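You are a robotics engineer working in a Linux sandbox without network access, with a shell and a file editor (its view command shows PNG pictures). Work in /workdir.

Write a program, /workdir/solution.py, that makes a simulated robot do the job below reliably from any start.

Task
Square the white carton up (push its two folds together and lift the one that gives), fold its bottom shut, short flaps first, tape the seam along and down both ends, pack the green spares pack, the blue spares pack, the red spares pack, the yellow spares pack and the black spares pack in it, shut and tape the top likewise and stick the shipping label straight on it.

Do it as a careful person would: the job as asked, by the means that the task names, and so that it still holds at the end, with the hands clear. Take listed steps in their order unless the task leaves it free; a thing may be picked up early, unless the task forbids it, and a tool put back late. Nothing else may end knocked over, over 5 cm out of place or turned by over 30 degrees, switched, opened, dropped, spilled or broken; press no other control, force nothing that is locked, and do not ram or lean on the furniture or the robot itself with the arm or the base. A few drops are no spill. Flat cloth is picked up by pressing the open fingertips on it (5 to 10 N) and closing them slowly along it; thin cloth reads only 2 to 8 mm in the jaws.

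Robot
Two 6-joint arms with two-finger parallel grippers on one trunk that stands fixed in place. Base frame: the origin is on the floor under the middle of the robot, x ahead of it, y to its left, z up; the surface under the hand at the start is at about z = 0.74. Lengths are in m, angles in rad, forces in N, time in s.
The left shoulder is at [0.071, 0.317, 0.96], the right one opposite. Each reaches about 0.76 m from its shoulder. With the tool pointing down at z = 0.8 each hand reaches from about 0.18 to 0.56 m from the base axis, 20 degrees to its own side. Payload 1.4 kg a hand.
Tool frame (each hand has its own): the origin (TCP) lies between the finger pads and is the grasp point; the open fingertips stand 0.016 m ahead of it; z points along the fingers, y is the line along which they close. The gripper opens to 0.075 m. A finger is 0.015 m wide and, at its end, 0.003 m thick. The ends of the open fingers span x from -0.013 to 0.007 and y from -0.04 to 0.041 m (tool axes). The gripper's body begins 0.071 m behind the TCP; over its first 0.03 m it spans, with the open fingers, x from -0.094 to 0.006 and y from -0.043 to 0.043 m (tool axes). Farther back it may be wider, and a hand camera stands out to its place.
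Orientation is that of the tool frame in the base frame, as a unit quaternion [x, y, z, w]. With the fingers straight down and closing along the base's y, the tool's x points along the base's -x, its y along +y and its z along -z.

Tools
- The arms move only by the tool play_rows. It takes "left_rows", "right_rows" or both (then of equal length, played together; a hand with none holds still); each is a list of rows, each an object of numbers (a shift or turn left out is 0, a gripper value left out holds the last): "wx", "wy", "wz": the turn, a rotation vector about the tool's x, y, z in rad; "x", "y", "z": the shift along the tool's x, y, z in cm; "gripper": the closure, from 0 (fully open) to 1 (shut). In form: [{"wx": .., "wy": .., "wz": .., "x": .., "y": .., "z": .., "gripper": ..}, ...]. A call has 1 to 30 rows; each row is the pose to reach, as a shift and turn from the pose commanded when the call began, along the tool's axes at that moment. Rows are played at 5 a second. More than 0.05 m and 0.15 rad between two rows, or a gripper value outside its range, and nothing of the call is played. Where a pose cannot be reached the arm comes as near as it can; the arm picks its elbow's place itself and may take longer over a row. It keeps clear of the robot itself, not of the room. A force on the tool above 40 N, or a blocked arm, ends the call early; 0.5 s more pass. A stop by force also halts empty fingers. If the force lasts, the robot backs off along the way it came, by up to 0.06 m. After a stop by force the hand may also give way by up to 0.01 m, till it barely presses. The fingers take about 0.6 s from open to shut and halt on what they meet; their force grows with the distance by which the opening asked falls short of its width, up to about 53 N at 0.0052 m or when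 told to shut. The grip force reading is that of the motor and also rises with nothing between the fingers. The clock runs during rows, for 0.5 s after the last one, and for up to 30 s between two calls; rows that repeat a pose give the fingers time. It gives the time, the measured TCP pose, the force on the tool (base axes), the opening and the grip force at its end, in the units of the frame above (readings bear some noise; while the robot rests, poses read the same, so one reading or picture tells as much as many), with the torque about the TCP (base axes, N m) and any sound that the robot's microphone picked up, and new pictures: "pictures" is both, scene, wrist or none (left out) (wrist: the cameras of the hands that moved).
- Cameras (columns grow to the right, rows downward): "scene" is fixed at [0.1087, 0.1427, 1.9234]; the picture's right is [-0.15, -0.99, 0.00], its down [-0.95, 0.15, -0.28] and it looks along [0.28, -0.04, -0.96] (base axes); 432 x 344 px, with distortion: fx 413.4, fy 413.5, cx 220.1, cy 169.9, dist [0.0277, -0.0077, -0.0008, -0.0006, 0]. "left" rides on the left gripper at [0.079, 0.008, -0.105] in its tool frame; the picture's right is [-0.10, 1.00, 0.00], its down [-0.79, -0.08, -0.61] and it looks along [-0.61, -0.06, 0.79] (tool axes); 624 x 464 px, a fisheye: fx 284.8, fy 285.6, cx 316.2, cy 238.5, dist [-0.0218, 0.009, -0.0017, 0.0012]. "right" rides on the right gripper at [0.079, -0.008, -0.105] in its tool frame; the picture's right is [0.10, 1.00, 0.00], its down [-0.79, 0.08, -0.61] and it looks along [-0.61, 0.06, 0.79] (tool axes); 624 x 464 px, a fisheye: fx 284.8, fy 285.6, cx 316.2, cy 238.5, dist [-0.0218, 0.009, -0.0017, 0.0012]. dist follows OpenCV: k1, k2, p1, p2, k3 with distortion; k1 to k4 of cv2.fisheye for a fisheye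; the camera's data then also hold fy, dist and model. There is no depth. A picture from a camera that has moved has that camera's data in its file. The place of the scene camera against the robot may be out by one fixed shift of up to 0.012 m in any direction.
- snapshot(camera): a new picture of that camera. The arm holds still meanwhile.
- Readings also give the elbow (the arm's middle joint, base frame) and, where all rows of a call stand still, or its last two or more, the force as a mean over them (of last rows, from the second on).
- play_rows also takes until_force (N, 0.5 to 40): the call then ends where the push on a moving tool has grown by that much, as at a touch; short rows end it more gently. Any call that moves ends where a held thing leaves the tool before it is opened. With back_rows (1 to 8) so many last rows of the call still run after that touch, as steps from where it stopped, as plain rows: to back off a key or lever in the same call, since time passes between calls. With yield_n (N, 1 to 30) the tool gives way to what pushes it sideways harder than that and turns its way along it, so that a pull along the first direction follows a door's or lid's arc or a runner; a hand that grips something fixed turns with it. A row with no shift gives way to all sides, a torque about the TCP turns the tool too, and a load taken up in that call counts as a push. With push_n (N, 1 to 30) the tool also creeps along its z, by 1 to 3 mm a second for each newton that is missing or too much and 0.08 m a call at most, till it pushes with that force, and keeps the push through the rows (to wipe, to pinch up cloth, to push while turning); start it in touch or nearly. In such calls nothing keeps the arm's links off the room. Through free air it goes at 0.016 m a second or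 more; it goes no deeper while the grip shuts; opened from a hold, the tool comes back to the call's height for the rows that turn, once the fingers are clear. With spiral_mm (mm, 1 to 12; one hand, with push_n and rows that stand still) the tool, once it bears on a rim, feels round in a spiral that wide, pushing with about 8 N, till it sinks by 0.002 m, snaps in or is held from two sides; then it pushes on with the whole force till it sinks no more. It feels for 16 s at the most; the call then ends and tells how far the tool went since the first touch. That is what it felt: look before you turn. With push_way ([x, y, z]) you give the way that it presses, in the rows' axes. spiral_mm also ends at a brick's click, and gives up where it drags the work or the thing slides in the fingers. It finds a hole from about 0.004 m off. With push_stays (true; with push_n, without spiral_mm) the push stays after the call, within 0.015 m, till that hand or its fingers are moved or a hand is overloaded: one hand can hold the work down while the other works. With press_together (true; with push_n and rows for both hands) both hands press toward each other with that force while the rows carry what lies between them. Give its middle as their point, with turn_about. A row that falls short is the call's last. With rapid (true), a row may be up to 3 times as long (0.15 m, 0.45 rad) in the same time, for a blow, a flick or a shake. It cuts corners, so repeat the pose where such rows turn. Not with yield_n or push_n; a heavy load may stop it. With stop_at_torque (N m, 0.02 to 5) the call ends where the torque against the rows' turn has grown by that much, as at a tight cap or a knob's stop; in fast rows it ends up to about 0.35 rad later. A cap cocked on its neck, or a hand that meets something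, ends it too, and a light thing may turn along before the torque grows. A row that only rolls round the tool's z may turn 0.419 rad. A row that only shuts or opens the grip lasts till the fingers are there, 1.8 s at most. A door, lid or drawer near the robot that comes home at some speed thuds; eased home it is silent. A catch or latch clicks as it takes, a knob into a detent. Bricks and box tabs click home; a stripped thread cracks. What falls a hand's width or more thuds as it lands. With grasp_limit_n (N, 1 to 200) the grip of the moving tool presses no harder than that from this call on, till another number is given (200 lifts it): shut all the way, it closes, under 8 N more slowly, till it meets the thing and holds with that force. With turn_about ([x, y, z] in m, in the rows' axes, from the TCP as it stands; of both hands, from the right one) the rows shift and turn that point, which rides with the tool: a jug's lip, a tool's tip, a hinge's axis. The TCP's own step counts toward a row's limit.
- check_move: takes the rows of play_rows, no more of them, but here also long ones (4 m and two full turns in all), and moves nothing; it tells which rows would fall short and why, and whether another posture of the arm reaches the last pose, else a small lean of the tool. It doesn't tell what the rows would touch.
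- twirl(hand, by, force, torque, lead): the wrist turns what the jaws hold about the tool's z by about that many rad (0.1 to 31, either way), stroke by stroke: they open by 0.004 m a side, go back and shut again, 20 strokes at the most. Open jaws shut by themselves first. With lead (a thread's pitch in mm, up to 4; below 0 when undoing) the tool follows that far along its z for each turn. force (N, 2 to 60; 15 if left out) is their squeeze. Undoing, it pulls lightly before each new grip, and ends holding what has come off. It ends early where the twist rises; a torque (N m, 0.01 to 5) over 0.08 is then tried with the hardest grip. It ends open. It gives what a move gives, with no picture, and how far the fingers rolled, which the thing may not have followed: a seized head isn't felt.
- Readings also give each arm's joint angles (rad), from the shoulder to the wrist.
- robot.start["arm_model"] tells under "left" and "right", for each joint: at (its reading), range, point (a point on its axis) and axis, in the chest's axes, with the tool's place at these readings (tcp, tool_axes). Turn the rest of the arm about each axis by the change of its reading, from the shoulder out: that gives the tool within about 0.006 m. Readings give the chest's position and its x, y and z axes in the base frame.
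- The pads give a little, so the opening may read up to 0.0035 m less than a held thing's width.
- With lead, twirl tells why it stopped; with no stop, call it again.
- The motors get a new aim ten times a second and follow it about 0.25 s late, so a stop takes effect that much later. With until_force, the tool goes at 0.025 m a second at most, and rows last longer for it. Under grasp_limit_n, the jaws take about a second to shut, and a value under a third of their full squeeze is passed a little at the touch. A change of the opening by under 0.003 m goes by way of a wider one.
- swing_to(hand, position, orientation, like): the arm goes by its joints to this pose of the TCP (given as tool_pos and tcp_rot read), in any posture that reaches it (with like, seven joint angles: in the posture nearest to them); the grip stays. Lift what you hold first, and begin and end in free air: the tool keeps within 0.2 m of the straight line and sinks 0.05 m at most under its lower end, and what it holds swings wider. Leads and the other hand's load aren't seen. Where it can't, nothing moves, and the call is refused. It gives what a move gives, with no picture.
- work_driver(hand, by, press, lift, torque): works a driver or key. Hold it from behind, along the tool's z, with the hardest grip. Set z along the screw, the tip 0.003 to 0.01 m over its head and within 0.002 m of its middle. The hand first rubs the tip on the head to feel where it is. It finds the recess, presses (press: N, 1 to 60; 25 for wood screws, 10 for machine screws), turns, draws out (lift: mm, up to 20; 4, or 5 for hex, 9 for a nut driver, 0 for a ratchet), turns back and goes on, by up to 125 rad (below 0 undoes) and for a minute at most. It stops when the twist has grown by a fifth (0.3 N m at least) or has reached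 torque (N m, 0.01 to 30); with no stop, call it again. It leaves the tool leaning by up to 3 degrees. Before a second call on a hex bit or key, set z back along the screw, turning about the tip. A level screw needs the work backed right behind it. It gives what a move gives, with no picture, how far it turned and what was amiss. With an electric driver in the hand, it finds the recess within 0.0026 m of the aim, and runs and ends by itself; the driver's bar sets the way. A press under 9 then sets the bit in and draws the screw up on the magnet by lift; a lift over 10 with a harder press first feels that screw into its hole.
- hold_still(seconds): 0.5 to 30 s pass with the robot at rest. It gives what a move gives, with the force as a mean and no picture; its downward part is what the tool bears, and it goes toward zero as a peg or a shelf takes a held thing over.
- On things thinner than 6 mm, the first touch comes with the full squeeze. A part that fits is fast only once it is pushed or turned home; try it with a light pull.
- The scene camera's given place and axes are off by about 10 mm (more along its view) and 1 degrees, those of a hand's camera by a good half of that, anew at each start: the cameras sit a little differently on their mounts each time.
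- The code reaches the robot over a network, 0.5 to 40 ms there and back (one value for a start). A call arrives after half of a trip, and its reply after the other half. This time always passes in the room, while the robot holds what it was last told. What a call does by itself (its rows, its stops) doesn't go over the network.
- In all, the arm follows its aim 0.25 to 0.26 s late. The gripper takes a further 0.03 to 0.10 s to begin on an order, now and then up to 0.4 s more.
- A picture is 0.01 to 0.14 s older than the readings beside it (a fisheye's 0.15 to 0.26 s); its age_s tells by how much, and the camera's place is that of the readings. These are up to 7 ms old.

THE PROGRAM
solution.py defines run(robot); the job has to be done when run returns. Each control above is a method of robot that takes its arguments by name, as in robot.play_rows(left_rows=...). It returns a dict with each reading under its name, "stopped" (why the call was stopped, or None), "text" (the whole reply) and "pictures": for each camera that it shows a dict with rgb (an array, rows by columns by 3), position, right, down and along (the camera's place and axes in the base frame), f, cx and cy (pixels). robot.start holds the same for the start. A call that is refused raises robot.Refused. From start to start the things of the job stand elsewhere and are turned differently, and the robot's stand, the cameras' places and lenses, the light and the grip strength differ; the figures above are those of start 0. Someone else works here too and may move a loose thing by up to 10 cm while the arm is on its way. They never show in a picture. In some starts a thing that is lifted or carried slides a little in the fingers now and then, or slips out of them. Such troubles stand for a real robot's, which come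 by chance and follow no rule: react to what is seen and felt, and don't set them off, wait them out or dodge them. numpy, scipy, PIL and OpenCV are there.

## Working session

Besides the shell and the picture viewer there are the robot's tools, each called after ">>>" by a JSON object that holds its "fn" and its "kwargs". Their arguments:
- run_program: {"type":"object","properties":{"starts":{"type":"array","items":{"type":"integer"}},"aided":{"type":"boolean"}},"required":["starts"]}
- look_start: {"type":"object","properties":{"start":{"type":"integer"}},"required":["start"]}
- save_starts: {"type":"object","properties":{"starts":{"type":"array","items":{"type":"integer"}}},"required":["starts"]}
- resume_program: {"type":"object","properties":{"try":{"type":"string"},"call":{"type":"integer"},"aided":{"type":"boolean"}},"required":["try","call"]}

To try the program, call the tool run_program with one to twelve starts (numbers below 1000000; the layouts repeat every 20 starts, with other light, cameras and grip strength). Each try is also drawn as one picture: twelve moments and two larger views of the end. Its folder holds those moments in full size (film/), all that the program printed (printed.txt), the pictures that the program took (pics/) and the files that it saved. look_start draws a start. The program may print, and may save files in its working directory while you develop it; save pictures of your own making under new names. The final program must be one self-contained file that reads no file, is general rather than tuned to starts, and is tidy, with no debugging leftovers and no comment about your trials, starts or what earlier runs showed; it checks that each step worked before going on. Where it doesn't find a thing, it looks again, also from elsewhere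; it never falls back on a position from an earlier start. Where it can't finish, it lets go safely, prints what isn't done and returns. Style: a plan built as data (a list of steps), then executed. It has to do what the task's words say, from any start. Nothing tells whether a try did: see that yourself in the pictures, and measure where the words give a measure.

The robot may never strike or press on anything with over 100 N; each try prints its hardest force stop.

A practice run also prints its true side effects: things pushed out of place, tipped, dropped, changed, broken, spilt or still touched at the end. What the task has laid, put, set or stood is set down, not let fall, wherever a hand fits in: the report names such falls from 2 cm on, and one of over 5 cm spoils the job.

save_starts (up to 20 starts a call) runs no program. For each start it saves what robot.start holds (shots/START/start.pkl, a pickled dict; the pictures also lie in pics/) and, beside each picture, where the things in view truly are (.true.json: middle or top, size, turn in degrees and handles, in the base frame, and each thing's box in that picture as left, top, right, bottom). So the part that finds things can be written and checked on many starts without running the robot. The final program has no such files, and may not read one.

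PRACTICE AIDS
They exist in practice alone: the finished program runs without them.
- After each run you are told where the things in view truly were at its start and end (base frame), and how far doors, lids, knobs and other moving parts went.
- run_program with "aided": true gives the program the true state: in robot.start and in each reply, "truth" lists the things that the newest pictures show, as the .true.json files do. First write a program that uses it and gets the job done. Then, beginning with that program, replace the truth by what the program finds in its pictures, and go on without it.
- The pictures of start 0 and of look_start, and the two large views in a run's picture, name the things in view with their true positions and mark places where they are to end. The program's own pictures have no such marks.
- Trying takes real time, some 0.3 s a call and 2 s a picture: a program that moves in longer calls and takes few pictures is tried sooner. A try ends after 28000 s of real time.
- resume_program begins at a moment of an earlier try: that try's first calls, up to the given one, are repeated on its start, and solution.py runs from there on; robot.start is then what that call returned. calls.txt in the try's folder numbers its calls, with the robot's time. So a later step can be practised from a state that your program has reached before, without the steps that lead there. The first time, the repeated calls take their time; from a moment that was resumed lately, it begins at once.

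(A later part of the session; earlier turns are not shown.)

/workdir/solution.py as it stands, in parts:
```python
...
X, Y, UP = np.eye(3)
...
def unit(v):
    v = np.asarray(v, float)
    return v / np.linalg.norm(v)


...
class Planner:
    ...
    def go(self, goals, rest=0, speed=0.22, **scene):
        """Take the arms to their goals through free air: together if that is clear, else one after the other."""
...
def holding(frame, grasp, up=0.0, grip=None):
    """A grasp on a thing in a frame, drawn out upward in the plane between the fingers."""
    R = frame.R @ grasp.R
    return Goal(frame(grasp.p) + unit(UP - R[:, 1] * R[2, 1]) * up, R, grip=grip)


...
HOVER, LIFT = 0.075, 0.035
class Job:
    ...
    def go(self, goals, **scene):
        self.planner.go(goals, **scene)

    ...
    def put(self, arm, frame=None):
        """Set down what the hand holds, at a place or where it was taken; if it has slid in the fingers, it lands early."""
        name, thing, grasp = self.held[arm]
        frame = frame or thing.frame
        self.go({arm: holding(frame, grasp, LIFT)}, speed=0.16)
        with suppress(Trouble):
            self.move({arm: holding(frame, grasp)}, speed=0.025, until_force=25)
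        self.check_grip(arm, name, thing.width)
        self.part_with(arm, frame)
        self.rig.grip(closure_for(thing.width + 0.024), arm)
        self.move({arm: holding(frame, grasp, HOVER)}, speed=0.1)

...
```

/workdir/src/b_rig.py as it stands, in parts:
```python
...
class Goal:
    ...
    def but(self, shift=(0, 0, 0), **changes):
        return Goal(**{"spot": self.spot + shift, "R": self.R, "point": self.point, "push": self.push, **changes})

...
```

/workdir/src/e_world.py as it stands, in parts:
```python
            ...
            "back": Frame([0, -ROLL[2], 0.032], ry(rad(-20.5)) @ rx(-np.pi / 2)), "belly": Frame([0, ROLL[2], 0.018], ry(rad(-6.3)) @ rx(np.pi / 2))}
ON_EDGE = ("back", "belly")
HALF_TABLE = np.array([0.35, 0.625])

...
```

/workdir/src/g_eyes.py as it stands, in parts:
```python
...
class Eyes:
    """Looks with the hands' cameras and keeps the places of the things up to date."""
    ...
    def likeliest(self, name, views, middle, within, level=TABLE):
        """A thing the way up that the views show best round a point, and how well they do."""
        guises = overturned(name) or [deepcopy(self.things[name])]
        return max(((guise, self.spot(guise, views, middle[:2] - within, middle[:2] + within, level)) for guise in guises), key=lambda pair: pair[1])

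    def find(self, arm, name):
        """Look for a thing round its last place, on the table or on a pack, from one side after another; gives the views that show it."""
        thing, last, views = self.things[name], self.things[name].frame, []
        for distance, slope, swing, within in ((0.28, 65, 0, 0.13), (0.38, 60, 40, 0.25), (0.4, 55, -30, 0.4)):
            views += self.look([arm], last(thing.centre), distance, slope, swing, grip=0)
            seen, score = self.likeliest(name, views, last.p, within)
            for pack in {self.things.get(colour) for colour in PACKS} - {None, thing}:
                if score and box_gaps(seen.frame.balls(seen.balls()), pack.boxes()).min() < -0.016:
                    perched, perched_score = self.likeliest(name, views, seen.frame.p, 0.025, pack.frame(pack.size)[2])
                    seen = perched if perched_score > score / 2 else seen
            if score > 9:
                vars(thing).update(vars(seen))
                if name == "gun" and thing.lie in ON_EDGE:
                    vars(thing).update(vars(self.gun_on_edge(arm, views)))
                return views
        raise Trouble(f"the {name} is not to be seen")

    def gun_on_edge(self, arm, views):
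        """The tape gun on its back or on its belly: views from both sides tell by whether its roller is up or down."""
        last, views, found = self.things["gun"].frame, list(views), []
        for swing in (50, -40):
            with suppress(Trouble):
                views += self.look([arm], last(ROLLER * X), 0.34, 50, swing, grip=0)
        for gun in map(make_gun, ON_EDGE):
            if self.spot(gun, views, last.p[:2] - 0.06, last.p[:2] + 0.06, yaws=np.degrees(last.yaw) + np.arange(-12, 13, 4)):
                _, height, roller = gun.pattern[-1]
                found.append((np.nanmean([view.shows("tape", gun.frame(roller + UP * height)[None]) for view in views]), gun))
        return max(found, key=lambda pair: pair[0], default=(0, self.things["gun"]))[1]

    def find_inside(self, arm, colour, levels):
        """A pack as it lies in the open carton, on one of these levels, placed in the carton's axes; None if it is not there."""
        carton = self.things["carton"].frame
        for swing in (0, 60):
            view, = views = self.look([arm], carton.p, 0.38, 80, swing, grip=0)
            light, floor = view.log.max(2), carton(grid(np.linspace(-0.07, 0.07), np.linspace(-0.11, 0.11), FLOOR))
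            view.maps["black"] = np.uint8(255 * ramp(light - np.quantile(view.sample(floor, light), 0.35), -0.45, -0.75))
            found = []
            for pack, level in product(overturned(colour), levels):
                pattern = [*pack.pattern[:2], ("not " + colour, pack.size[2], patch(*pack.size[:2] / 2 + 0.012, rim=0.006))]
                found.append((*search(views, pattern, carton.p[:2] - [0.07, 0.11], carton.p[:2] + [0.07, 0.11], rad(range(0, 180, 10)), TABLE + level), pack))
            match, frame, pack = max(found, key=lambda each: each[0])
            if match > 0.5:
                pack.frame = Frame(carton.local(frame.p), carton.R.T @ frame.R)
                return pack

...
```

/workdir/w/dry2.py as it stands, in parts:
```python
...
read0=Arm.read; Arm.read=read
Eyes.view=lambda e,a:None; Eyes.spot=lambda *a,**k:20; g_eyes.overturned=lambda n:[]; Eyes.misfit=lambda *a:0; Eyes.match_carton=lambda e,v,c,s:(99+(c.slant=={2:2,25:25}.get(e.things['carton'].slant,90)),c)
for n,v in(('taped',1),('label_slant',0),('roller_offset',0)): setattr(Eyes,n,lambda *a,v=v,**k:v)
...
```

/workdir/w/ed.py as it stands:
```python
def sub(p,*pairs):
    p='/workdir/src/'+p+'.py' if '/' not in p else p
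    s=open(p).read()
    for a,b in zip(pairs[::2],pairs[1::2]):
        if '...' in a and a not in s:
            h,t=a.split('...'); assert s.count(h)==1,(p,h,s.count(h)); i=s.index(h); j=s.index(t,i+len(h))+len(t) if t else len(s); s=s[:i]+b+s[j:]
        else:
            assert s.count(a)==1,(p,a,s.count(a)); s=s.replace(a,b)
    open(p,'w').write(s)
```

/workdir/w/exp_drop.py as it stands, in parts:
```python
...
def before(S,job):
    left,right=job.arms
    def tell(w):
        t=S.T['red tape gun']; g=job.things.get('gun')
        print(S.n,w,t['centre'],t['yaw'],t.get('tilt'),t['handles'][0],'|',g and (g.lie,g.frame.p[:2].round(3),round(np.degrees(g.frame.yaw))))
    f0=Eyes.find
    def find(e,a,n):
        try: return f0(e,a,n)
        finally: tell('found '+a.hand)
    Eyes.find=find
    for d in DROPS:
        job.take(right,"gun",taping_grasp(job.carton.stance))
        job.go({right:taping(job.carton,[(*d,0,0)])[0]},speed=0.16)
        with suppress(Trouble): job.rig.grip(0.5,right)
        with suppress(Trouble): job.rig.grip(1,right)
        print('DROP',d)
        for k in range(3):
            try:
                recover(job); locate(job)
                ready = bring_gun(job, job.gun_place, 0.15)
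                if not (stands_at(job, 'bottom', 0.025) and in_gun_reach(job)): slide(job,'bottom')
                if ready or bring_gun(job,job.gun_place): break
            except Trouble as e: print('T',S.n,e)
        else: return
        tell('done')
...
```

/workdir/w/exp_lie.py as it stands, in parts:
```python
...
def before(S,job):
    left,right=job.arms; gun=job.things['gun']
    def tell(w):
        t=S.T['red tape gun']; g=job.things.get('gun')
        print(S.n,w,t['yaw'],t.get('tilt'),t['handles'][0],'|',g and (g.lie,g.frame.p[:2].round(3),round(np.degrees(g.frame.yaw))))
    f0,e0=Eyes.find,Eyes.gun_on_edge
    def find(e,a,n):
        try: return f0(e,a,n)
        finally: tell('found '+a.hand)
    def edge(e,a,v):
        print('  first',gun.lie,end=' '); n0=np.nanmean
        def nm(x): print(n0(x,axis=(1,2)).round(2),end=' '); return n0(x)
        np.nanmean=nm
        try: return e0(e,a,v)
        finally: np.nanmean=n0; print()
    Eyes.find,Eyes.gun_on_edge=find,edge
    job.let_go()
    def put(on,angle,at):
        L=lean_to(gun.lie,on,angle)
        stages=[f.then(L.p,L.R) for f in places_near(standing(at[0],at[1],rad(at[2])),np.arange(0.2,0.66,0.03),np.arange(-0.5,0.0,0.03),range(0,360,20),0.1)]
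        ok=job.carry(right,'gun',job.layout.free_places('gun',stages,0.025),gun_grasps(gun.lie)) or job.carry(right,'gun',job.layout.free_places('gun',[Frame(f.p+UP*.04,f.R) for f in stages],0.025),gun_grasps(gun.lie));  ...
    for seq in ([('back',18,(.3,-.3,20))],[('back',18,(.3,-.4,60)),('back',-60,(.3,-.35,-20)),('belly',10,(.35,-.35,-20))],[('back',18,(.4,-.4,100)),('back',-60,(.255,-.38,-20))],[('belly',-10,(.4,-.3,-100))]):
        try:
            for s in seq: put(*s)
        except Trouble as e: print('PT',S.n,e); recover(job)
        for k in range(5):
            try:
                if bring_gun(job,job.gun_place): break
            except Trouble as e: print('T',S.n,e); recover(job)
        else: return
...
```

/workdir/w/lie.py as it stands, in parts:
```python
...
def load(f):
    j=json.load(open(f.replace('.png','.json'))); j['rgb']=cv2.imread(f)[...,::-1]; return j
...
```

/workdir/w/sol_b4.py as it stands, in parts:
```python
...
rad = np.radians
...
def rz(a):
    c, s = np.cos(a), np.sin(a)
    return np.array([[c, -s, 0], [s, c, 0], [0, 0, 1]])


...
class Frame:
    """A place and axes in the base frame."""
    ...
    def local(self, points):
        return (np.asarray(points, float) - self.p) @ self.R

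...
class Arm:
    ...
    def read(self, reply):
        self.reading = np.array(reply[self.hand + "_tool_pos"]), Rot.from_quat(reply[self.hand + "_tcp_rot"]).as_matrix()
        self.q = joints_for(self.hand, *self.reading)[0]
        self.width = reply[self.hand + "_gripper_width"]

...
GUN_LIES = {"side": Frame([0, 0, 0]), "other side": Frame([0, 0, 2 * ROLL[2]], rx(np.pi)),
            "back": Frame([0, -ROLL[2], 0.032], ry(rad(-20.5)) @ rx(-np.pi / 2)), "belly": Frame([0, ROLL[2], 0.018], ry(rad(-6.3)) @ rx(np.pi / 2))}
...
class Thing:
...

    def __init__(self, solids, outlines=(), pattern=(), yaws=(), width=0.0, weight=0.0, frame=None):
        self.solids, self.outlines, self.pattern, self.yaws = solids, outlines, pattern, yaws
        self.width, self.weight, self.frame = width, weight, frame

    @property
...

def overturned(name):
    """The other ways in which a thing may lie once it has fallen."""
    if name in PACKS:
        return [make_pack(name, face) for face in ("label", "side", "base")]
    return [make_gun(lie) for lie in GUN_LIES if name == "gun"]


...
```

```bash
cd /workdir/w; python - <<'E'
from ed import *
s=open('../src/g_eyes.py').read()
a=s.index("    def gun_on_edge"); b=s.index("    def find_inside")
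s=s[:a]+s[b:]
s=s.replace('''                if name == "gun" and thing.lie in ON_EDGE:
                    vars(thing).update(vars(self.gun_on_edge(arm, views)))
''','')
s=s.replace("guises = overturned(name) or","guises = overturned(name, self.things[name].lie) or")
open('../src/g_eyes.py','w').write(s)
sub('e_world','ON_EDGE = ("back", "belly")\n','',
'''def overturned(name):
    """The other ways in which a thing may lie once it has fallen."""''','''def overturned(name, last_lie=None):
    """The ways in which a thing may lie once it has fallen; the tape gun's belly looks like its back, and is ruled out where that is due."""''',
'''for lie in GUN_LIES if name == "gun"]''','''for lie in GUN_LIES if name == "gun" and not (lie == "belly" and last_lie in ("other side", "back"))]''',
'''        self.width, self.weight, self.frame = width, weight, frame
''','''        self.width, self.weight, self.frame = width, weight, frame
''',
'''    """

    def __init__(self, solids,''','''    """

    lie = None

    def __init__(self, solids,''')
s=open('dry2.py').read().replace("overturned=lambda n:[]","overturned=lambda *n:[]"); open('dry2.py','w').write(s)
s=open('exp_lie.py').read()
s=s.replace("f0,e0=Eyes.find,Eyes.gun_on_edge","f0=Eyes.find").replace("Eyes.find,Eyes.gun_on_edge=find,edge","Eyes.find=find").replace(",('belly',10,(.35,-.35,-20))","").replace(",[('belly',-10,(.4,-.3,-100))]","")
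open('exp_lie.py','w').write(s)
E
python build.py; cp ../solution.py sol_b5.py; diff sol_b4.py sol_b5.py; cp exp_lie.py ../solution.py; (python dry2.py > dry2.out 2>&1 &)
```

```text
lines 2567 longest 165 twice set() unused []
415a416
> GUN_PLATE = (0.1, 0.055, 0.003), (0.1, 0.015, 0.0015)
460a462,463
>     lie = None
> 
545,546c548,549
< def overturned(name):
<     """The other ways in which a thing may lie once it has fallen."""
---
> def overturned(name, last_lie=None):
>     """The ways in which a thing may lie once it has fallen; the tape gun's belly looks like its back, and is ruled out where that is due."""
549c552
<     return [make_gun(lie) for lie in GUN_LIES if name == "gun"]
---
>     return [make_gun(lie) for lie in GUN_LIES if name == "gun" and not (lie == "belly" and last_lie in ("other side", "back"))]
1116c1119
<         guises = overturned(name) or [deepcopy(self.things[name])]
---
>         guises = overturned(name, self.things[name].lie) or [deepcopy(self.things[name])]
1313,1317c1316,1323
<     """Grasps from above by the tape gun's handle, or by its roll if that stands on edge, with the palm clear of it."""
<     spot = GUN_LIES[lie]([0.03, 0, ROLL[2]]) if "side" in lie else GUN_LIES[lie](ROLL) + UP * 0.035
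<     grasps = [Frame(spot, ry(-rad(tilt)) @ rz(turn) @ DOWN) for tilts in ((0, 15, 30), (-15, -30)) for turn in (0, np.pi) for tilt in tilts]
<     boxes = make_gun(lie).moved(BASE).boxes()
<     return [grasp for grasp in grasps if box_gaps(grasp.balls(PALM), boxes).min() > 0]
---
>     """Grasps from above by the tape gun's handle, or by its roll if that stands on edge, with the open hand clear of it."""
>     gun, frame, grasps = make_gun(lie), GUN_LIES[lie], []
>     spots = frame([[x, 0, ROLL[2]] for x in (0.03, 0.01)]) if "side" in lie else [frame(ROLL) + UP * 0.035]
>     hand, boxes = hand_balls(gun.width + 0.024), [*gun.moved(BASE).boxes(), frame.box(*GUN_PLATE)]
>     for turn, tilt in (*product((0, np.pi), (0, 15, 30)), *product((0, np.pi), (-15, -30))):
>         ways = [Frame(spot, ry(-rad(tilt)) @ rz(turn) @ DOWN) for spot in spots]
>         grasps += [grasp for grasp in ways if box_gaps(grasp.balls(hand), boxes).min() > 0.006][:1]
>     return grasps
1695a1702,1708
>     @contextmanager
>     def trying(self, grasp):
>         """Any trouble in here counts as a miss of this grasp."""
>         self.missed.append(grasp)
>         yield
>         self.missed.pop()
> 
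1698c1711,1712
<         self.go({arm: holding(thing.frame, grasp, HOVER, closure_for(thing.width + 0.024))})
---
>         with self.trying(grasp):
>             self.go({arm: holding(thing.frame, grasp, HOVER, closure_for(thing.width + 0.024))})
1700,1704c1714,1718
<         self.missed.append(grasp)
<         self.move({arm: [holding(thing.frame, grasp, up) for up in (LIFT, 0)]}, speed=0.08)
<         self.check_down(f"the {arm.hand} hand has not got down round the {name}", 0.009, arm)
<         self.rig.grip(1, arm)
<         self.check_grip(arm, name, thing.width)
---
>         with self.trying(grasp):
>             self.move({arm: [holding(thing.frame, grasp, up) for up in (LIFT, 0)]}, speed=0.08)
>             self.check_down(f"the {arm.hand} hand has not got down round the {name}", 0.009, arm)
>             self.rig.grip(1, arm)
>             self.check_grip(arm, name, thing.width)
2529c2543
< ATTEMPTS = 8
---
> ATTEMPTS = 12
```

>>> {"fn": "resume_program", "kwargs": {"try": "115_start120", "call": 186, "aided": true}}

```text
start 120: the program ran to its end; ended at 994 s after 332 calls; force stops 0; side effects: none; picture: runs/129_start120/film.png
truly, at the start (base frame, m): white carton middle [0.366, 0.153, 0.742], turned -73.0 degrees; spares pack middle [0.649, 0.178, 0.76], turned 89.0 degrees; white carton inside top [0.323, 0.14, 0.828], turned -73.0 degrees; spares pack middle [0.455, 0.547, 0.756], turned 20.0 degrees; spares pack middle [0.442, 0.365, 0.753], turned -110.0 degrees; spares pack middle [0.551, 0.447, 0.755], turned -124.0 degrees; spares pack middle [0.594, 0.312, 0.752], turned -43.0 degrees; shipping label middle [0.622, -0.415, 0.815], turned -126.0 degrees; white carton back bottom flap middle [0.324, -0.037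, 0.752], turned to 0.0 degrees (shut 90.0, open 0.0); white carton front bottom flap middle [0.276, 0.126, 0.742], turned to 0.0 degrees (shut 90.0, open 0.0); white carton back wall middle [0.414, -0.01, 0.752], turned to 178.0 degrees (shut 90.0, open 0.0); white carton left bottom flap middle [0.269, 0.161, 0.749], turned to 0.0 degrees (shut 90.0, open 0.0); white carton left wall middle [0.356, 0.187, 0.749], turned to 2.0 degrees (shut 90.0, open 0.0); white carton back top flap middle [0.504, 0.017, 0.752], turned to 0.0 degrees (shut 90.0, open 0.0); white carton left top flap middle [0.442, 0.212, 0.749], turned to 0.0 degrees (shut 90.0, open 0.0); white carton front top flap middle [0.456, 0.18, 0.742], turned to 0.0 degrees (shut 90.0, open 0.0)
truly, at the end (base frame, m): white carton middle [0.384, -0.077, 0.876], turned -84.0 degrees; spares pack middle [0.327, 0.451, 0.76], turned -1.0 degrees; white carton inside top [0.47, -0.067, 0.921], turned -84.0 degrees; spares pack middle [0.455, 0.547, 0.756], turned 20.0 degrees; spares pack middle [0.455, 0.45, 0.753], turned -150.0 degrees; spares pack middle [0.551, 0.447, 0.755], turned -124.0 degrees; spares pack middle [0.594, 0.312, 0.752], turned -43.0 degrees; shipping label middle [0.622, -0.415, 0.815], turned -126.0 degrees; red tape gun middle [0.47, -0.442, 0.769], turned -130.0 degrees; label feeder middle [0.644, -0.43, 0.777], turned -126.0 degrees; white carton right wall middle [0.484, -0.195, 0.876], turned to 85.3 degrees (shut 90.0, open 0.0); white carton right top flap middle [0.484, -0.194, 0.787], turned to 0.9 degrees (shut 90.0, open 0.0); white carton right bottom flap middle [0.484, -0.195, 0.966], turned to -0.4 degrees (shut 90.0, open 0.0); white carton back wall middle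 [0.557, -0.071, 0.876], turned to 94.7 degrees (shut 90.0, open 0.0); white carton back top flap middle [0.557, -0.071, 0.783], turned to 0.1 degrees (shut 90.0, open 0.0); white carton front top flap middle [0.384, -0.077, 0.783], turned to 0.2 degrees (shut 90.0, open 0.0)
truly, parts that move: white carton back bottom flap turns from 90 (shut) to 0 (open) degrees: 0 at the start, 0 to 0 on the way, 0 at the end; white carton front bottom flap turns from 90 (shut) to 0 (open) degrees: 0 at the start, 0 to 0.3 on the way, 0.3 at the end; white carton back wall turns from 90 (shut) to 0 (open) degrees: 178 at the start, 90.5 to 178 on the way, 94.7 at the end; white carton left bottom flap turns from 90 (shut) to 0 (open) degrees: 0 at the start, -0.4 to 0 on the way, -0.4 at the end; white carton left wall turns from 90 (shut) to 0 (open) degrees: 2 at the start, 2 to 89.5 on the way, 85.3 at the end; white carton back top flap turns from 90 (shut) to 0 (open) degrees: 0 at the start, 0 to 0.1 on the way, 0.1 at the end; white carton left top flap turns from 90 (shut) to 0 (open) degrees: 0 at the start, 0 to 0 on the way, 0 at the end; white carton front top flap turns from 90 (shut) to 0 (open) degrees: 0 at the start, 0 to 0.2 on the way, 0.2 at the end
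right -92.0 180 [0.359, -0.198, 0.769] | ('other side', array([ 0.36, -0.2 ]), -93)
280 found right -92.0 180 [0.359, -0.198, 0.769] | ('other side', array([ 0.36, -0.2 ]), -93)
287 found right -88.0 176 [0.353, -0.167, 0.761] | ('other side', array([ 0.35 , -0.168]), -87)
290 found right -88.0 176 [0.353, -0.167, 0.761] | ('other side', array([ 0.35 , -0.167]), -86)
297 found right -32.0 180 [0.247, -0.32, 0.769] | ('other side', array([ 0.248, -0.322]), -32)
300 found right -32.0 180 [0.247, -0.32, 0.769] | ('other side', array([ 0.244, -0.326]), -30)
306 found right -9.0 175 [0.274, -0.313, 0.759] | ('other side', array([ 0.274, -0.314]), -9)
309 found right -9.0 175 [0.274, -0.313, 0.759] | ('other side', array([ 0.274, -0.315]), -10)
315 found right 37.0 176 [0.309, -0.382, 0.761] | ('other side', array([ 0.309, -0.378]), 35)
328 found right -16.0 90 [0.324, -0.264, 0.772] | ('back', array([ 0.33 , -0.268]), -14)
342 found right -140.0 0 [0.529, -0.301, 0.769] | ('side', array([ 0.529, -0.304]), -139)
354 done -130.0 0 [0.514, -0.36, 0.769] | ('side', array([ 0.519, -0.358]), -130)
PUT back 18 True
369 found right -69.0 90 [0.33, -0.322, 0.772] | ('back', array([ 0.33 , -0.326]), -68)
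PUT back -60 True
382 found right -19.0 174 [0.225, -0.383, 0.758] | ('other side', array([ 0.228, -0.385]), -20)
385 found right -19.0 174 [0.225, -0.383, 0.758] | ('other side', array([ 0.229, -0.384]), -21)
390 found right 63.0 176 [0.329, -0.5, 0.761] | ('other side', array([ 0.286, -0.366]), -3)
396 found right 63.0 176 [0.329, -0.5, 0.761] | ('other side', array([ 0.327, -0.497]), 60)
T 396 the gun was not where it had been
412 found right -107.0 90 [0.38, -0.26, 0.772] | ('back', array([ 0.382, -0.267]), -107)
425 found right -150.0 0 [0.48, -0.314, 0.769] | ('side', array([ 0.479, -0.317]), -149)
437 done -130.0 0 [0.517, -0.357, 0.769] | ('side', array([ 0.522, -0.357]), -131)
PUT back 18 True
451 found right 147.0 90 [0.487, -0.416, 0.772] | ('back', array([ 0.489, -0.419]), 147)
PUT back -60 True
466 found right 123.0 176 [0.399, -0.455, 0.761] | ('other side', array([ 0.396, -0.457]), 121)
480 found right -103.0 176 [0.407, -0.27, 0.761] | ('other side', array([ 0.403, -0.268]), -101)
493 found right -118.0 90 [0.414, -0.259, 0.772] | ('back', array([ 0.413, -0.26 ]), -116)
506 found right -148.0 0 [0.465, -0.3, 0.769] | ('side', array([ 0.464, -0.302]), -147)
518 done -130.0 0 [0.517, -0.359, 0.769] | ('side', array([ 0.521, -0.358]), -131)
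t 994.2 real 516
```

```bash
cd /workdir; cp w/sol_b4.py solution.py; grep -c DONE w/dry2.out; grep FAIL w/dry2.out
```

```text
20
```

```bash
cd /workdir; head -14 runs/129_start120/printed.txt; head -22 w/sol_b5.py; cat w/build.py | head -40
```

```text
PUT back 18 True
204 found right -25.0 90 [0.222, -0.382, 0.817] | ('belly', array([ 0.251, -0.388]), -25)
218 found right 56.0 176 [0.293, -0.442, 0.761] | ('other side', array([ 0.295, -0.445]), 56)
233 found right -91.0 176 [0.361, -0.295, 0.761] | ('other side', array([ 0.362, -0.296]), -91)
246 found right -114.0 176 [0.431, -0.31, 0.761] | ('other side', array([ 0.427, -0.307]), -111)
260 found right -80.0 176 [0.374, -0.25, 0.761] | ('other side', array([ 0.381, -0.253]), -82)
263 found right -80.0 176 [0.374, -0.25, 0.761] | ('other side', array([ 0.374, -0.252]), -79)
268 found right -97.0 176 [0.373, -0.228, 0.761] | ('other side', array([ 0.374, -0.229]), -96)
271 found right -97.0 176 [0.373, -0.228, 0.761] | ('other side', array([ 0.367, -0.228]), -94)
277 found right -92.0 180 [0.359, -0.198, 0.769] | ('other side', array([ 0.36, -0.2 ]), -93)
280 found right -92.0 180 [0.359, -0.198, 0.769] | ('other side', array([ 0.36, -0.2 ]), -93)
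287 found right -88.0 176 [0.353, -0.167, 0.761] | ('other side', array([ 0.35 , -0.168]), -87)
290 found right -88.0 176 [0.353, -0.167, 0.761] | ('other side', array([ 0.35 , -0.167]), -86)
297 found right -32.0 180 [0.247, -0.32, 0.769] | ('other side', array([ 0.248, -0.322]), -32)
"""Makes up a carton from the flat, packs five spares packs in it, tapes it and labels it, with two soft arms.

The hands' cameras find everything and calibrate the arms. The job is the list PLAN at the end of this file: each step
looks, acts and checks, and is tried again if it does not come out as it should.
"""
import re
from contextlib import suppress
from copy import deepcopy
from itertools import chain, product

import cv2
import numpy as np
from scipy.sparse.csgraph import dijkstra
from scipy.spatial.transform import Rotation as Rot


# -------- Geometry and kinematics -------------------------------------------------------------------------------------

X, Y, UP = np.eye(3)
TABLE = 0.74
SIDE = {"left": 1.0, "right": -1.0}
UPPER, FORE, FORE_BEND, WRIST, HAND, CRANK = 0.264, 0.2522, 0.2401, 0.074, 0.1663, 0.044
"""concatenate src into one file: build.py [out]"""
import glob,re,sys,ast
HEAD='''"""Makes up a carton from the flat, packs five spares packs in it, tapes it and labels it, with two soft arms.

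The hands' cameras find everything and calibrate the arms. The job is the list PLAN at the end of this file: each step
looks, acts and checks, and is tried again if it does not come out as it should.
"""
import re
from contextlib import suppress
from copy import deepcopy
from itertools import chain, product

import cv2
import numpy as np
from scipy.sparse.csgraph import dijkstra
from scipy.spatial.transform import Rotation as Rot
'''
PARTS=[('a_base','Geometry and kinematics'),('b_body','Frames, and the shape of the robot'),('b_rig','Moving the arms'),('e_world','The things on the table'),('f_plan','Finding clear poses and ways'),
 ('c_cam','Pictures'),('d_see',None),('g_eyes','Looking'),('h_poses','Poses of the hands at their work'),('i_layout','Where the work is done'),('j_job','Picking and placing'),
 ('k_table','Steps: the table, the tape gun and the packs'),('l_carton','Steps: the carton'),('m_label','Steps: the label'),('n_run','The plan')]
o=HEAD
for m,title in PARTS:
    s=re.sub(r'^(from \S+ import .*|import .*)\n','',open(f'/workdir/src/{m}.py').read(),flags=re.M).strip()
    o+='\n\n'+(f'# {"-"*8} {title} '.ljust(120,'-')+'\n\n' if title else '')+s+'\n'
t=ast.parse(o); names=[n.name for n in t.body if hasattr(n,'name')]+[x.id for n in t.body if isinstance(n,ast.Assign) for g in n.targets for x in ast.walk(g) if isinstance(x,ast.Name)]
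meths=[f.name for n in t.body if isinstance(n,ast.ClassDef) for f in n.body if hasattr(f,'name') and f.name[0]!='_']
print('lines',o.count('\n'),'longest',max(map(len,o.split('\n'))),'twice',{n for n in names if names.count(n)>1},'unused',[n for n in names+meths if len(re.findall(rf'\b{n}\b',o))<2])
open(sys.argv[1] if sys.argv[1:] else '/workdir/solution.py','w').write(o)
```

```bash
cd /workdir/w; sed -i 's/^from contextlib import suppress/from contextlib import contextmanager, suppress/' build.py; cat > tk.py <<'E'
import sys,pickle,glob; sys.path.insert(0,'/workdir/src')
from n_run import *
np.set_printoptions(precision=3,suppress=True)
for run in sys.argv[1:]:
  for f in glob.glob(f'/workdir/runs/{run}*/log.pkl'):
    L=pickle.load(open(f,'rb')); T=None; w=0; ev=None
    for n,name,kw,r in L:
        for t in r.get('truth',[]):
            if 'gun' in t['name'] and 'handles' in t:
                T=t
                if ev and ev[-1]=='rel': print(run,*ev[:-1],'->',t.get('tilt')); ev=None
        if 'right_gripper_width' in r and T:
            w0,w=w,r['right_gripper_width']; R=Rot.from_quat(r['right_tcp_rot']).as_matrix()
            if w0>.04 and .018<w<.025 and T.get('tilt',0)>170:
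                F=Frame(T['handles'][0],rz(rad(T['yaw']))); Rl=F.R.T@R
                ev=[n,'gun tilt',T['tilt'],'at',F.local(r['right_tool_pos']),'tilt',round(np.degrees(np.arcsin(Rl[0,2]))),'turn',int(Rl[1,1]<0)]
            elif ev and w0<.03 and w>.04: ev+=['put z',r['right_tool_pos'][2],'y up %.0f'%np.degrees(np.arcsin(R[2,1])),'w',w0,'rel']
E
python tk.py 106 107 108 109 127 128 129
```

```text
127 274 gun tilt 175 at [ 0.019 -0.008  0.013] tilt -13 turn 1 put z 0.8035 y up -69 w 0.0218 -> 90
128 292 gun tilt 176 at [ 0.018 -0.01   0.014] tilt 18 turn 0 put z 0.7884 y up 60 w 0.0218 -> 90
128 333 gun tilt 176 at [ 0.008 -0.006  0.013] tilt 17 turn 0 put z 0.7888 y up 60 w 0.0218 -> 90
128 419 gun tilt 176 at [0.021 0.005 0.014] tilt -19 turn 1 put z 0.8045 y up -69 w 0.0218 -> 90
129 224 gun tilt 176 at [ 0.018 -0.007  0.011] tilt -14 turn 1 put z 0.8022 y up -68 w 0.0218 -> 90
129 238 gun tilt 176 at [0.032 0.    0.012] tilt -15 turn 1 put z 0.802 y up -68 w 0.0218 -> 90
129 251 gun tilt 176 at [0.035 0.002 0.013] tilt -17 turn 1 put z 0.8033 y up -68 w 0.0218 -> 90
129 320 gun tilt 176 at [ 0.011 -0.006  0.013] tilt 18 turn 0 put z 0.789 y up 60 w 0.0218 -> 90
129 403 gun tilt 176 at [ 0.012 -0.006  0.014] tilt -16 turn 1 put z 0.8033 y up -68 w 0.0218 -> 90
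129 472 gun tilt 176 at [0.022 0.005 0.014] tilt -19 turn 1 put z 0.8027 y up -68 w 0.0218 -> 90
129 485 gun tilt 176 at [0.03  0.    0.013] tilt -16 turn 1 put z 0.8018 y up -68 w 0.0218 -> 90
```

```bash
cd /workdir/w; python - <<'E'
import sys,pickle,glob; sys.path.insert(0,'/workdir/src')
from n_run import *
np.set_printoptions(precision=3,suppress=True)
L=pickle.load(open('/workdir/runs/129_start120/log.pkl','rb'))
for a in (224,238,251,320,403,472,485):
    print('--')
    for n,name,kw,r in L:
        if a+1<=n<=a+8 and 'right_tcp_rot' in r:
            T=[t for t in r.get('truth',[]) if 'gun' in t['name']]
            R=Rot.from_quat(r['right_tcp_rot']).as_matrix()
            print(n,len(kw.get('right_rows',[])),np.array(r['right_tool_pos']),'%.0f'%np.degrees(np.arcsin(R[2,1])),r['right_gripper_width'],T and (T[0]['tilt'],T[0]['yaw'],T[0]['centre'],T[0]['handles'][0][2]))
E
```

```text
--
225 3 [ 0.311 -0.433  0.81 ] 6 0.0218 (177, 56.0, [0.36, -0.376, 0.803], 0.797)
226 29 [ 0.451 -0.367  0.911] -51 0.0218 (112, -149.0, [0.42, -0.392, 0.85], 0.905)
227 12 [ 0.383 -0.345  0.815] -69 0.0218 (108, -136.0, [0.35, -0.394, 0.808], 0.792)
228 7 [ 0.414 -0.346  0.803] -69 0.0218 (107, -136.0, [0.381, -0.392, 0.795], 0.78)
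229 1 [ 0.415 -0.346  0.802] -68 0.0467 (90, -142.0, [0.378, -0.384, 0.789], 0.772)
230 4 [ 0.345 -0.346  0.832] -68 0.0467 (90, -111.0, [0.342, -0.395, 0.801], 0.815)
231 13 [ 0.272 -0.333  0.983] -12 0.0746 (176, -91.0, [0.342, -0.388, 0.767], 0.761)
232 0 [ 0.27  -0.334  0.982] -11 0.0746 (176, -91.0, [0.342, -0.388, 0.767], 0.761)
--
239 3 [ 0.365 -0.324  0.808] -6 0.0218 (177, -91.0, [0.347, -0.386, 0.8], 0.795)
240 19 [ 0.384 -0.344  0.816] -68 0.0218 (107, -136.0, [0.35, -0.394, 0.81], 0.793)
241 7 [ 0.414 -0.346  0.803] -69 0.0218 (107, -137.0, [0.38, -0.394, 0.795], 0.78)
242 1 [ 0.414 -0.346  0.802] -68 0.0467 (90, -141.0, [0.378, -0.387, 0.789], 0.772)
243 4 [ 0.346 -0.344  0.835] -68 0.0467 (90, -111.0, [0.343, -0.397, 0.802], 0.817)
244 13 [ 0.274 -0.33   0.983] -13 0.075 (176, -114.0, [0.378, -0.389, 0.767], 0.761)
245 0 [ 0.271 -0.332  0.981] -11 0.075 (176, -114.0, [0.378, -0.389, 0.767], 0.761)
--
252 3 [ 0.422 -0.344  0.809] -6 0.0218 (177, -115.0, [0.379, -0.389, 0.798], 0.794)
253 30 [ 0.384 -0.345  0.819] -69 0.0218 (107, -137.0, [0.352, -0.394, 0.812], 0.795)
254 1 [ 0.383 -0.344  0.817] -69 0.0218 (107, -137.0, [0.351, -0.393, 0.81], 0.792)
255 7 [ 0.414 -0.346  0.804] -69 0.0218 (107, -137.0, [0.382, -0.393, 0.795], 0.779)
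256 1 [ 0.415 -0.346  0.803] -68 0.0467 (90, -143.0, [0.379, -0.386, 0.789], 0.772)
257 4 [ 0.346 -0.345  0.834] -68 0.0469 (90, -113.0, [0.342, -0.396, 0.801], 0.814)
258 14 [ 0.271 -0.333  0.983] -12 0.0749 (176, -80.0, [0.374, -0.345, 0.767], 0.761)
259 0 [ 0.27  -0.333  0.983] -11 0.0749 (176, -80.0, [0.374, -0.345, 0.767], 0.761)
--
321 3 [ 0.324 -0.378  0.809] -4 0.0218 (177, 36.0, [0.396, -0.339, 0.8], 0.795)
322 23 [ 0.365 -0.283  0.802] 60 0.0218 (107, -17.0, [0.455, -0.298, 0.809], 0.791)
323 7 [ 0.347 -0.255  0.79 ] 60 0.0218 (106, -17.0, [0.437, -0.271, 0.794], 0.777)
324 1 [ 0.349 -0.255  0.789] 60 0.0467 (90, -28.0, [0.436, -0.284, 0.789], 0.772)
325 4 [ 0.389 -0.318  0.818] 58 0.0469 (90, -4.0, [0.464, -0.308, 0.8], 0.807)
326 15 [ 0.383 -0.337  0.947] 18 0.0749 (90, -16.0, [0.414, -0.289, 0.789], 0.772)
327 0 [ 0.383 -0.338  0.947] 17 0.0749 (90, -16.0, [0.414, -0.289, 0.789], 0.772)
--
404 3 [ 0.34  -0.492  0.81 ] 6 0.0218 (177, 62.0, [0.387, -0.426, 0.799], 0.795)
405 25 [ 0.395 -0.427  0.908] -62 0.0218 (119, -156.0, [0.344, -0.451, 0.873], 0.889)
406 15 [ 0.383 -0.345  0.818] -69 0.0218 (107, -136.0, [0.35, -0.396, 0.811], 0.795)
407 7 [ 0.414 -0.345  0.804] -69 0.0218 (107, -136.0, [0.381, -0.394, 0.796], 0.781)
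408 1 [ 0.415 -0.345  0.803] -68 0.0467 (90, -141.0, [0.378, -0.386, 0.789], 0.772)
409 4 [ 0.346 -0.345  0.832] -67 0.0467 (90, -113.0, [0.344, -0.396, 0.801], 0.813)
410 16 [ 0.272 -0.334  0.985] -11 0.0749 (90, -107.0, [0.352, -0.349, 0.789], 0.772)
411 0 [ 0.271 -0.334  0.982] -10 0.0749 (90, -107.0, [0.352, -0.349, 0.789], 0.772)
--
473 3 [ 0.382 -0.44   0.812] 4 0.0218 (177, 121.0, [0.364, -0.368, 0.801], 0.796)
474 27 [ 0.382 -0.345  0.815] -68 0.0218 (108, -136.0, [0.352, -0.394, 0.808], 0.79)
475 7 [ 0.415 -0.345  0.804] -69 0.0218 (107, -137.0, [0.384, -0.391, 0.795], 0.78)
476 1 [ 0.414 -0.345  0.803] -68 0.0467 (90, -145.0, [0.378, -0.385, 0.789], 0.772)
477 4 [ 0.346 -0.345  0.834] -68 0.0467 (90, -118.0, [0.342, -0.398, 0.802], 0.817)
478 12 [ 0.274 -0.331  0.984] -13 0.075 (176, -103.0, [0.369, -0.357, 0.767], 0.761)
479 0 [ 0.271 -0.333  0.982] -11 0.075 (176, -103.0, [0.369, -0.357, 0.767], 0.761)
--
486 3 [ 0.404 -0.298  0.81 ] -6 0.0218 (177, -104.0, [0.371, -0.356, 0.8], 0.796)
487 24 [ 0.381 -0.346  0.814] -68 0.0218 (107, -137.0, [0.348, -0.395, 0.808], 0.79)
488 7 [ 0.415 -0.346  0.803] -69 0.0218 (107, -137.0, [0.381, -0.394, 0.796], 0.78)
489 1 [ 0.414 -0.346  0.802] -68 0.0467 (90, -141.0, [0.379, -0.387, 0.789], 0.772)
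490 4 [ 0.345 -0.344  0.831] -67 0.0467 (90, -111.0, [0.344, -0.395, 0.8], 0.811)
491 10 [ 0.273 -0.33   0.984] -14 0.0749 (90, -118.0, [0.37, -0.341, 0.789], 0.772)
492 0 [ 0.269 -0.332  0.982] -11 0.0749 (90, -118.0, [0.37, -0.341, 0.789], 0.772)
```

```bash
cd /workdir/w; grep -n "def but" -A6 ../src/b_rig.py; grep -n "holding(" ../src/*.py | grep -v label_holding | cut -c1-150; python - <<'E'
from ed import *
sub('h_poses','''    """A grasp on a thing in a frame, drawn out upward in the plane between the fingers."""''','''    """A grasp on a thing in a frame, drawn out in the plane between the fingers: upward, or along them where that plane is nearly level."""''',
'unit(UP - R[:, 1] * R[2, 1]) * up','unit(UP - R[:, 1] * R[2, 1] - 4 * R[:, 2] * R[2, 1] ** 2) * up')
sub('j_job','self.go({arm: holding(frame, grasp, LIFT)}, speed=0.16)','self.go({arm: holding(frame, grasp).but(UP * LIFT)}, speed=0.16)')
E
python build.py sol_b5.py; python -c "import sol_b5"; cp exp_lie.py ../solution.py; (python dry2.py > dry2.out 2>&1 &)
```

```text
29:    def but(self, shift=(0, 0, 0), **changes):
30-        return Goal(**{"spot": self.spot + shift, "R": self.R, "point": self.point, "push": self.push, **changes})
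31-
32-    def toward(self, other, share):
33-        mix = lambda a, b: a + share * (b - a)
34-        return Goal(mix(self.p + self.R @ other.point, other.spot), self.R @ turned(share * rotvec(self.R.T @ other.R)),
35-                    other.point, mix(self.push, other.push), other.grip)
../src/h_poses.py:49:def holding(frame, grasp, up=0.0, grip=None):
../src/h_poses.py:77:    return [holding(carton.frame.then([x, y, height], ry(-rad(angle)) @ rz(-np.pi / 2)), grasp)
../src/j_job.py:66:        return (grasp for grasp in grasps if self.planner.rate(arm, [holding(frame, grasp, up) for up in np.linspace(0, HOVER, 4)],
../src/j_job.py:70:        swept = np.vstack([self.planner.posed(arm, holding(frame, grasp, up)) for frame in frames for up in (0, HOVER)]) + [0, 0, 0
../src/j_job.py:83:            self.go({arm: holding(thing.frame, grasp, HOVER, closure_for(thing.width + 0.024))})
../src/j_job.py:86:            self.move({arm: [holding(thing.frame, grasp, up) for up in (LIFT, 0)]}, speed=0.08)
../src/j_job.py:92:        self.move({arm: holding(thing.frame, grasp, LIFT)}, speed=0.08)
../src/j_job.py:108:        self.go({arm: holding(frame, grasp, LIFT)}, speed=0.16)
../src/j_job.py:110:            self.move({arm: holding(frame, grasp)}, speed=0.025, until_force=25)
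../src/j_job.py:114:        self.move({arm: holding(frame, grasp, HOVER)}, speed=0.1)
lines 2567 longest 165 twice set() unused []
```

>>> {"fn": "resume_program", "kwargs": {"try": "115_start120", "call": 186, "aided": true}}

```text
start 120: the program ran to its end; ended at 660 s after 167 calls; force stops 0; side effects: none; picture: runs/130_start120/film.png
truly, at the start (base frame, m): white carton middle [0.366, 0.153, 0.742], turned -73.0 degrees; spares pack middle [0.649, 0.178, 0.76], turned 89.0 degrees; white carton inside top [0.323, 0.14, 0.828], turned -73.0 degrees; spares pack middle [0.455, 0.547, 0.756], turned 20.0 degrees; spares pack middle [0.442, 0.365, 0.753], turned -110.0 degrees; spares pack middle [0.551, 0.447, 0.755], turned -124.0 degrees; spares pack middle [0.594, 0.312, 0.752], turned -43.0 degrees; shipping label middle [0.622, -0.415, 0.815], turned -126.0 degrees; white carton back bottom flap middle [0.324, -0.037, 0.752], turned to 0.0 degrees (shut 90.0, open 0.0); white carton front bottom flap middle [0.276, 0.126, 0.742], turned to 0.0 degrees (shut 90.0, open 0.0); white carton back wall middle [0.414, -0.01, 0.752], turned to 178.0 degrees (shut 90.0, open 0.0); white carton left bottom flap middle [0.269, 0.161, 0.749], turned to 0.0 degrees (shut 90.0, open 0.0); white carton left wall middle [0.356, 0.187, 0.749], turned to 2.0 degrees (shut 90.0, open 0.0); white carton back top flap middle [0.504, 0.017, 0.752], turned to 0.0 degrees (shut 90.0, open 0.0); white carton left top flap middle [0.442, 0.212, 0.749], turned to 0.0 degrees (shut 90.0, open 0.0); white carton front top flap middle [0.456, 0.18, 0.742], turned to 0.0 degrees (shut 90.0, open 0.0)
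truly, at the end (base frame, m): white carton middle [0.383, -0.065, 0.876], turned -87.0 degrees; spares pack middle [0.327, 0.451, 0.76], turned -1.0 degrees; white carton inside top [0.47, -0.06, 0.921], turned -87.0 degrees; spares pack middle [0.455, 0.547, 0.756], turned 20.0 degrees; spares pack middle [0.455, 0.45, 0.753], turned -150.0 degrees; spares pack middle [0.551, 0.447, 0.755], turned -124.0 degrees; spares pack middle [0.594, 0.312, 0.752], turned -43.0 degrees; shipping label middle [0.622, -0.415, 0.815], turned -126.0 degrees; red tape gun middle [0.47, -0.44, 0.769], turned -130.0 degrees; label feeder middle [0.644, -0.43, 0.777], turned -126.0 degrees; white carton right wall middle [0.477, -0.182, 0.876], turned to 89.2 degrees (shut 90.0, open 0.0); white carton right top flap middle [0.477, -0.182, 0.787], turned to -0.0 degrees (shut 90.0, open 0.0); white carton right bottom flap middle [0.477, -0.183, 0.966], turned to -0.4 degrees (shut 90.0, open 0.0); white carton back wall middle [0.557, -0.057, 0.876], turned to 90.8 degrees (shut 90.0, open 0.0); white carton left bottom flap middle [0.463, 0.061, 0.966], turned to -0.4 degrees (shut 90.0, open 0.0); white carton back top flap middle [0.556, -0.057, 0.783], turned to 0.6 degrees (shut 90.0, open 0.0)
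truly, parts that move: white carton back bottom flap turns from 90 (shut) to 0 (open) degrees: 0 at the start, 0 to 0 on the way, 0 at the end; white carton front bottom flap turns from 90 (shut) to 0 (open) degrees: 0 at the start, -4.5 to 0.3 on the way, -1 at the end; white carton back wall turns from 90 (shut) to 0 (open) degrees: 178 at the start, 90.5 to 178 on the way, 90.8 at the end; white carton left bottom flap turns from 90 (shut) to 0 (open) degrees: 0 at the start, -0.4 to 0 on the way, -0.4 at the end; white carton left wall turns from 90 (shut) to 0 (open) degrees: 2 at the start, 2 to 89.5 on the way, 89.2 at the end; white carton back top flap turns from 90 (shut) to 0 (open) degrees: 0 at the start, 0 to 0.6 on the way, 0.6 at the end; white carton left top flap turns from 90 (shut) to 0 (open) degrees: 0 at the start, 0 to 0 on the way, 0 at the end; white carton front top flap turns from 90 (shut) to 0 (open) degrees: 0 at the start, -1.8 to 0.5 on the way, 0.5 at the end
PT 195 the move was stopped: stopped in row 24 (right hand): the arm was blocked (forearm on something outside); the commanded pose is now the measured one
203 done -133.0 0 [0.524, -0.37, 0.769] | ('side', array([ 0.53 , -0.371]), -133)
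PUT back 18 True
219 found right -35.0 0 [0.18, -0.374, 0.769] | ('side', array([ 0.181, -0.376]), -35)
PUT back -60 False
223 found right -35.0 0 [0.18, -0.374, 0.769] | ('side', array([ 0.179, -0.374]), -35)
T 224 the move was stopped: the arm would meet the robot's body
T 230 the move was stopped: the arm would meet the robot's body
238 found right -35.0 0 [0.18, -0.374, 0.769] | ('side', array([ 0.178, -0.375]), -35)
243 found right -26.0 0 [0.285, -0.377, 0.769] | ('side', array([ 0.287, -0.38 ]), -24)
257 found right -60.0 0 [0.376, -0.318, 0.769] | ('side', array([ 0.377, -0.323]), -59)
272 found right -120.0 0 [0.491, -0.326, 0.769] | ('side', array([ 0.493, -0.331]), -120)
284 done -130.0 0 [0.516, -0.359, 0.769] | ('side', array([ 0.521, -0.357]), -130)
PUT back 18 True
299 found right 134.0 90 [0.45, -0.418, 0.772] | ('back', array([ 0.452, -0.42 ]), 134)
PUT back -60 True
314 found right 125.0 176 [0.404, -0.462, 0.761] | ('other side', array([ 0.405, -0.464]), 125)
328 found right -138.0 90 [0.507, -0.355, 0.772] | ('back', array([ 0.504, -0.36 ]), -136)
341 found right -153.0 0 [0.485, -0.308, 0.769] | ('side', array([ 0.484, -0.311]), -152)
353 done -130.0 0 [0.517, -0.358, 0.769] | ('side', array([ 0.522, -0.356]), -131)
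t 660.3 real 233
```

```bash
cd /workdir; cp w/sol_b4.py solution.py; grep -c DONE w/dry2.out; grep FAIL w/dry2.out; head -8 runs/130_start120/printed.txt
```

```text
16
PT 195 the move was stopped: stopped in row 24 (right hand): the arm was blocked (forearm on something outside); the commanded pose is now the measured one
203 done -133.0 0 [0.524, -0.37, 0.769] | ('side', array([ 0.53 , -0.371]), -133)
PUT back 18 True
219 found right -35.0 0 [0.18, -0.374, 0.769] | ('side', array([ 0.181, -0.376]), -35)
PUT back -60 False
223 found right -35.0 0 [0.18, -0.374, 0.769] | ('side', array([ 0.179, -0.374]), -35)
T 224 the move was stopped: the arm would meet the robot's body
T 230 the move was stopped: the arm would meet the robot's body
```

```bash
cd /workdir/w; tr -d '\n' < ../runs/130_start120/trace.txt | sed 's/#/\n#/g' | awk '{n=substr($1,2)+0} (n>=190&&n<=217)' | cut -c1-200; python - <<'E'
import sys,pickle,glob; sys.path.insert(0,'/workdir/src')
from n_run import *
np.set_printoptions(precision=3,suppress=True)
L=pickle.load(open('/workdir/runs/130_start120/log.pkl','rb'))
for a,b in ((192,196),(210,217),(292,297),(321,326)):
    print('--')
    for n,name,kw,r in L:
        if a+1<=n<=b and 'right_tcp_rot' in r:
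            T=[t for t in r.get('truth',[]) if 'gun' in t['name']]
            R=Rot.from_quat(r['right_tcp_rot']).as_matrix()
            print(n,len(kw.get('right_rows',[])),np.array(r['right_tool_pos']),'%.0f'%np.degrees(np.arcsin(R[2,1])),r['right_gripper_width'],T and (T[0]['tilt'],T[0]['yaw'],T[0]['centre'],T[0]['handles'][0][2]),r['right_joint angles'] if n<197 else '')
E
grep -c DONE dry2.out
```

```text
#192 t=354 take:86 R e[-3  0  1] F[0 1 2] w46.7 m0.88  
#193 t=355 take:88 R e[-2  0  0] F[-4  2  1] w21.8 m0.88  
#194 t=356 take:92 R e[-1 -1  0] F[ 1  0 -6] w21.8 m0.83  
#195 t=364 put:108 R e[0 0 0] F[-2  0 -1] w21.8 m0.17  stopped in row 24 (right hand): the arm was blocked (forearm on something outside); the commanded pose is now the measured one
#197 t=365 rest:37 L e[1 1 1] F[ 2 -1  2] w29.6 m0.17  
#199 t=373 put:108 R e[-2  1  1] F[-5  2 -3] w21.8 m0.83  
#200 t=374 put:110 R e[-2  1  1] F[ 0  0 -1] w21.8 m0.88  
#201 t=376 put:113 R e[-1  1  0] F[0 0 2] w46.7 m0.88  
#202 t=377 put:114 R e[ 2  0 -1] F[ 0  0 -2] w46.7 m0.73  
#203 t=379 rest:37 R e[ 2  1 -1] F[2 0 0] w46.7 m0.24  
#204 t=382 take:83 R e[-2 -1  2] F[-3  2 -1] w46.7 m0.73     search 0.73 red   fit [37.] 1
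#207 t=385 take:86 R e[-2  0  1] F[ 0 -1  1] w46.7 m0.89  
#208 t=386 take:88 R e[0 1 0] F[ 3 -1  4] w21.8 m0.89  
#209 t=387 take:92 R e[1 1 0] F[ 1  0 -7] w21.8 m0.84  
#211 t=397 put:108 R e[0 0 3] F[ 0 -2 -2] w21.8 m0.14  
#212 t=399 put:110 R e[1 0 3] F[ 0 -2 -1] w21.8 m0.14  
#213 t=400 put:113 R e[3 0 1] F[1 0 0] w46.9 m0.14  
#214 t=402 put:114 R e[ 5  0 -1] F[ 1  1 -3] w46.9 m0.38  
#217 t=413  R e[-1  2  2] F[-1  1  1] w74.9 m0.24     search 0.83 red   fit [53.] 1   search 0.78 red   fit [35.] 1   search 0.49 red   fit [7.] 1   search 0.51 red   fit [16.] 1
--
193 1 [ 0.506 -0.399  0.775] -4 0.0218 (0, -132.0, [0.474, -0.452, 0.769], 0.769) [-0.22, 0.785, 0.0, 1.559, 0.565, 1.346, -0.997]
194 3 [ 0.507 -0.399  0.81 ] -4 0.0218 (0, -133.0, [0.474, -0.451, 0.801], 0.802) [-0.218, 0.726, 0.0, 1.51, 0.672, 1.351, -0.991]
195 30 [ 0.295 -0.366  0.976] 30 0.0218 (58, -23.0, [0.362, -0.382, 1.006], 0.957) [0.351, -0.017, 0.0, 2.182, 1.358, 2.299, -1.794]
196 0 [ 0.291 -0.363  0.971] 31 0.0218 (56, -23.0, [0.359, -0.381, 0.997], 0.953) [0.351, -0.017, 0.0, 2.182, 1.367, 2.258, -1.822]
--
211 12 [ 0.246 -0.422  0.822] 58 0.0218 (72, -6.0, [0.325, -0.428, 0.83], 0.814) 
212 7 [ 0.248 -0.422  0.787] 57 0.0218 (72, -6.0, [0.327, -0.427, 0.796], 0.779) 
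213 1 [ 0.249 -0.422  0.785] 56 0.0469 (90, 10.0, [0.324, -0.412, 0.787], 0.766) 
214 4 [ 0.273 -0.354  0.809] 55 0.0469 (90, -20.0, [0.328, -0.381, 0.797], 0.798) 
215 22 [ 0.249 -0.354  1.   ] -25 0.0749 (0, -35.0, [0.267, -0.413, 0.769], 0.769) 
216 18 [ 0.225 -0.377  0.961] 13 0.0749 (0, -35.0, [0.267, -0.413, 0.769], 0.769) 
217 8 [ 0.21  -0.436  0.98 ] 1 0.0749 (0, -35.0, [0.267, -0.413, 0.769], 0.769) 
--
293 7 [ 0.414 -0.358  0.804] 67 0.0218 (72, 133.0, [0.376, -0.303, 0.795], 0.781) 
294 1 [ 0.415 -0.358  0.806] 67 0.0469 (88, 140.0, [0.369, -0.314, 0.791], 0.775) 
295 4 [ 0.349 -0.382  0.832] 66 0.0467 (90, 109.0, [0.342, -0.32, 0.8], 0.811) 
296 20 [ 0.364 -0.411  1.107] -52 0.0467 (90, 134.0, [0.385, -0.351, 0.789], 0.772) 
297 17 [ 0.245 -0.244  0.975] -11 0.0749 (90, 134.0, [0.385, -0.351, 0.789], 0.772) 
--
322 30 [ 0.486 -0.364  0.836] -69 0.0218 (108, -136.0, [0.439, -0.422, 0.827], 0.811) 
323 7 [ 0.488 -0.365  0.803] -69 0.0218 (107, -136.0, [0.442, -0.422, 0.795], 0.778) 
324 1 [ 0.488 -0.366  0.804] -69 0.0469 (90, -140.0, [0.438, -0.416, 0.79], 0.773) 
325 4 [ 0.421 -0.344  0.831] -68 0.0467 (90, -140.0, [0.438, -0.416, 0.789], 0.772) 
326 13 [ 0.391 -0.376  0.964] -12 0.0749 (90, -138.0, [0.437, -0.417, 0.789], 0.772) 
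16
```

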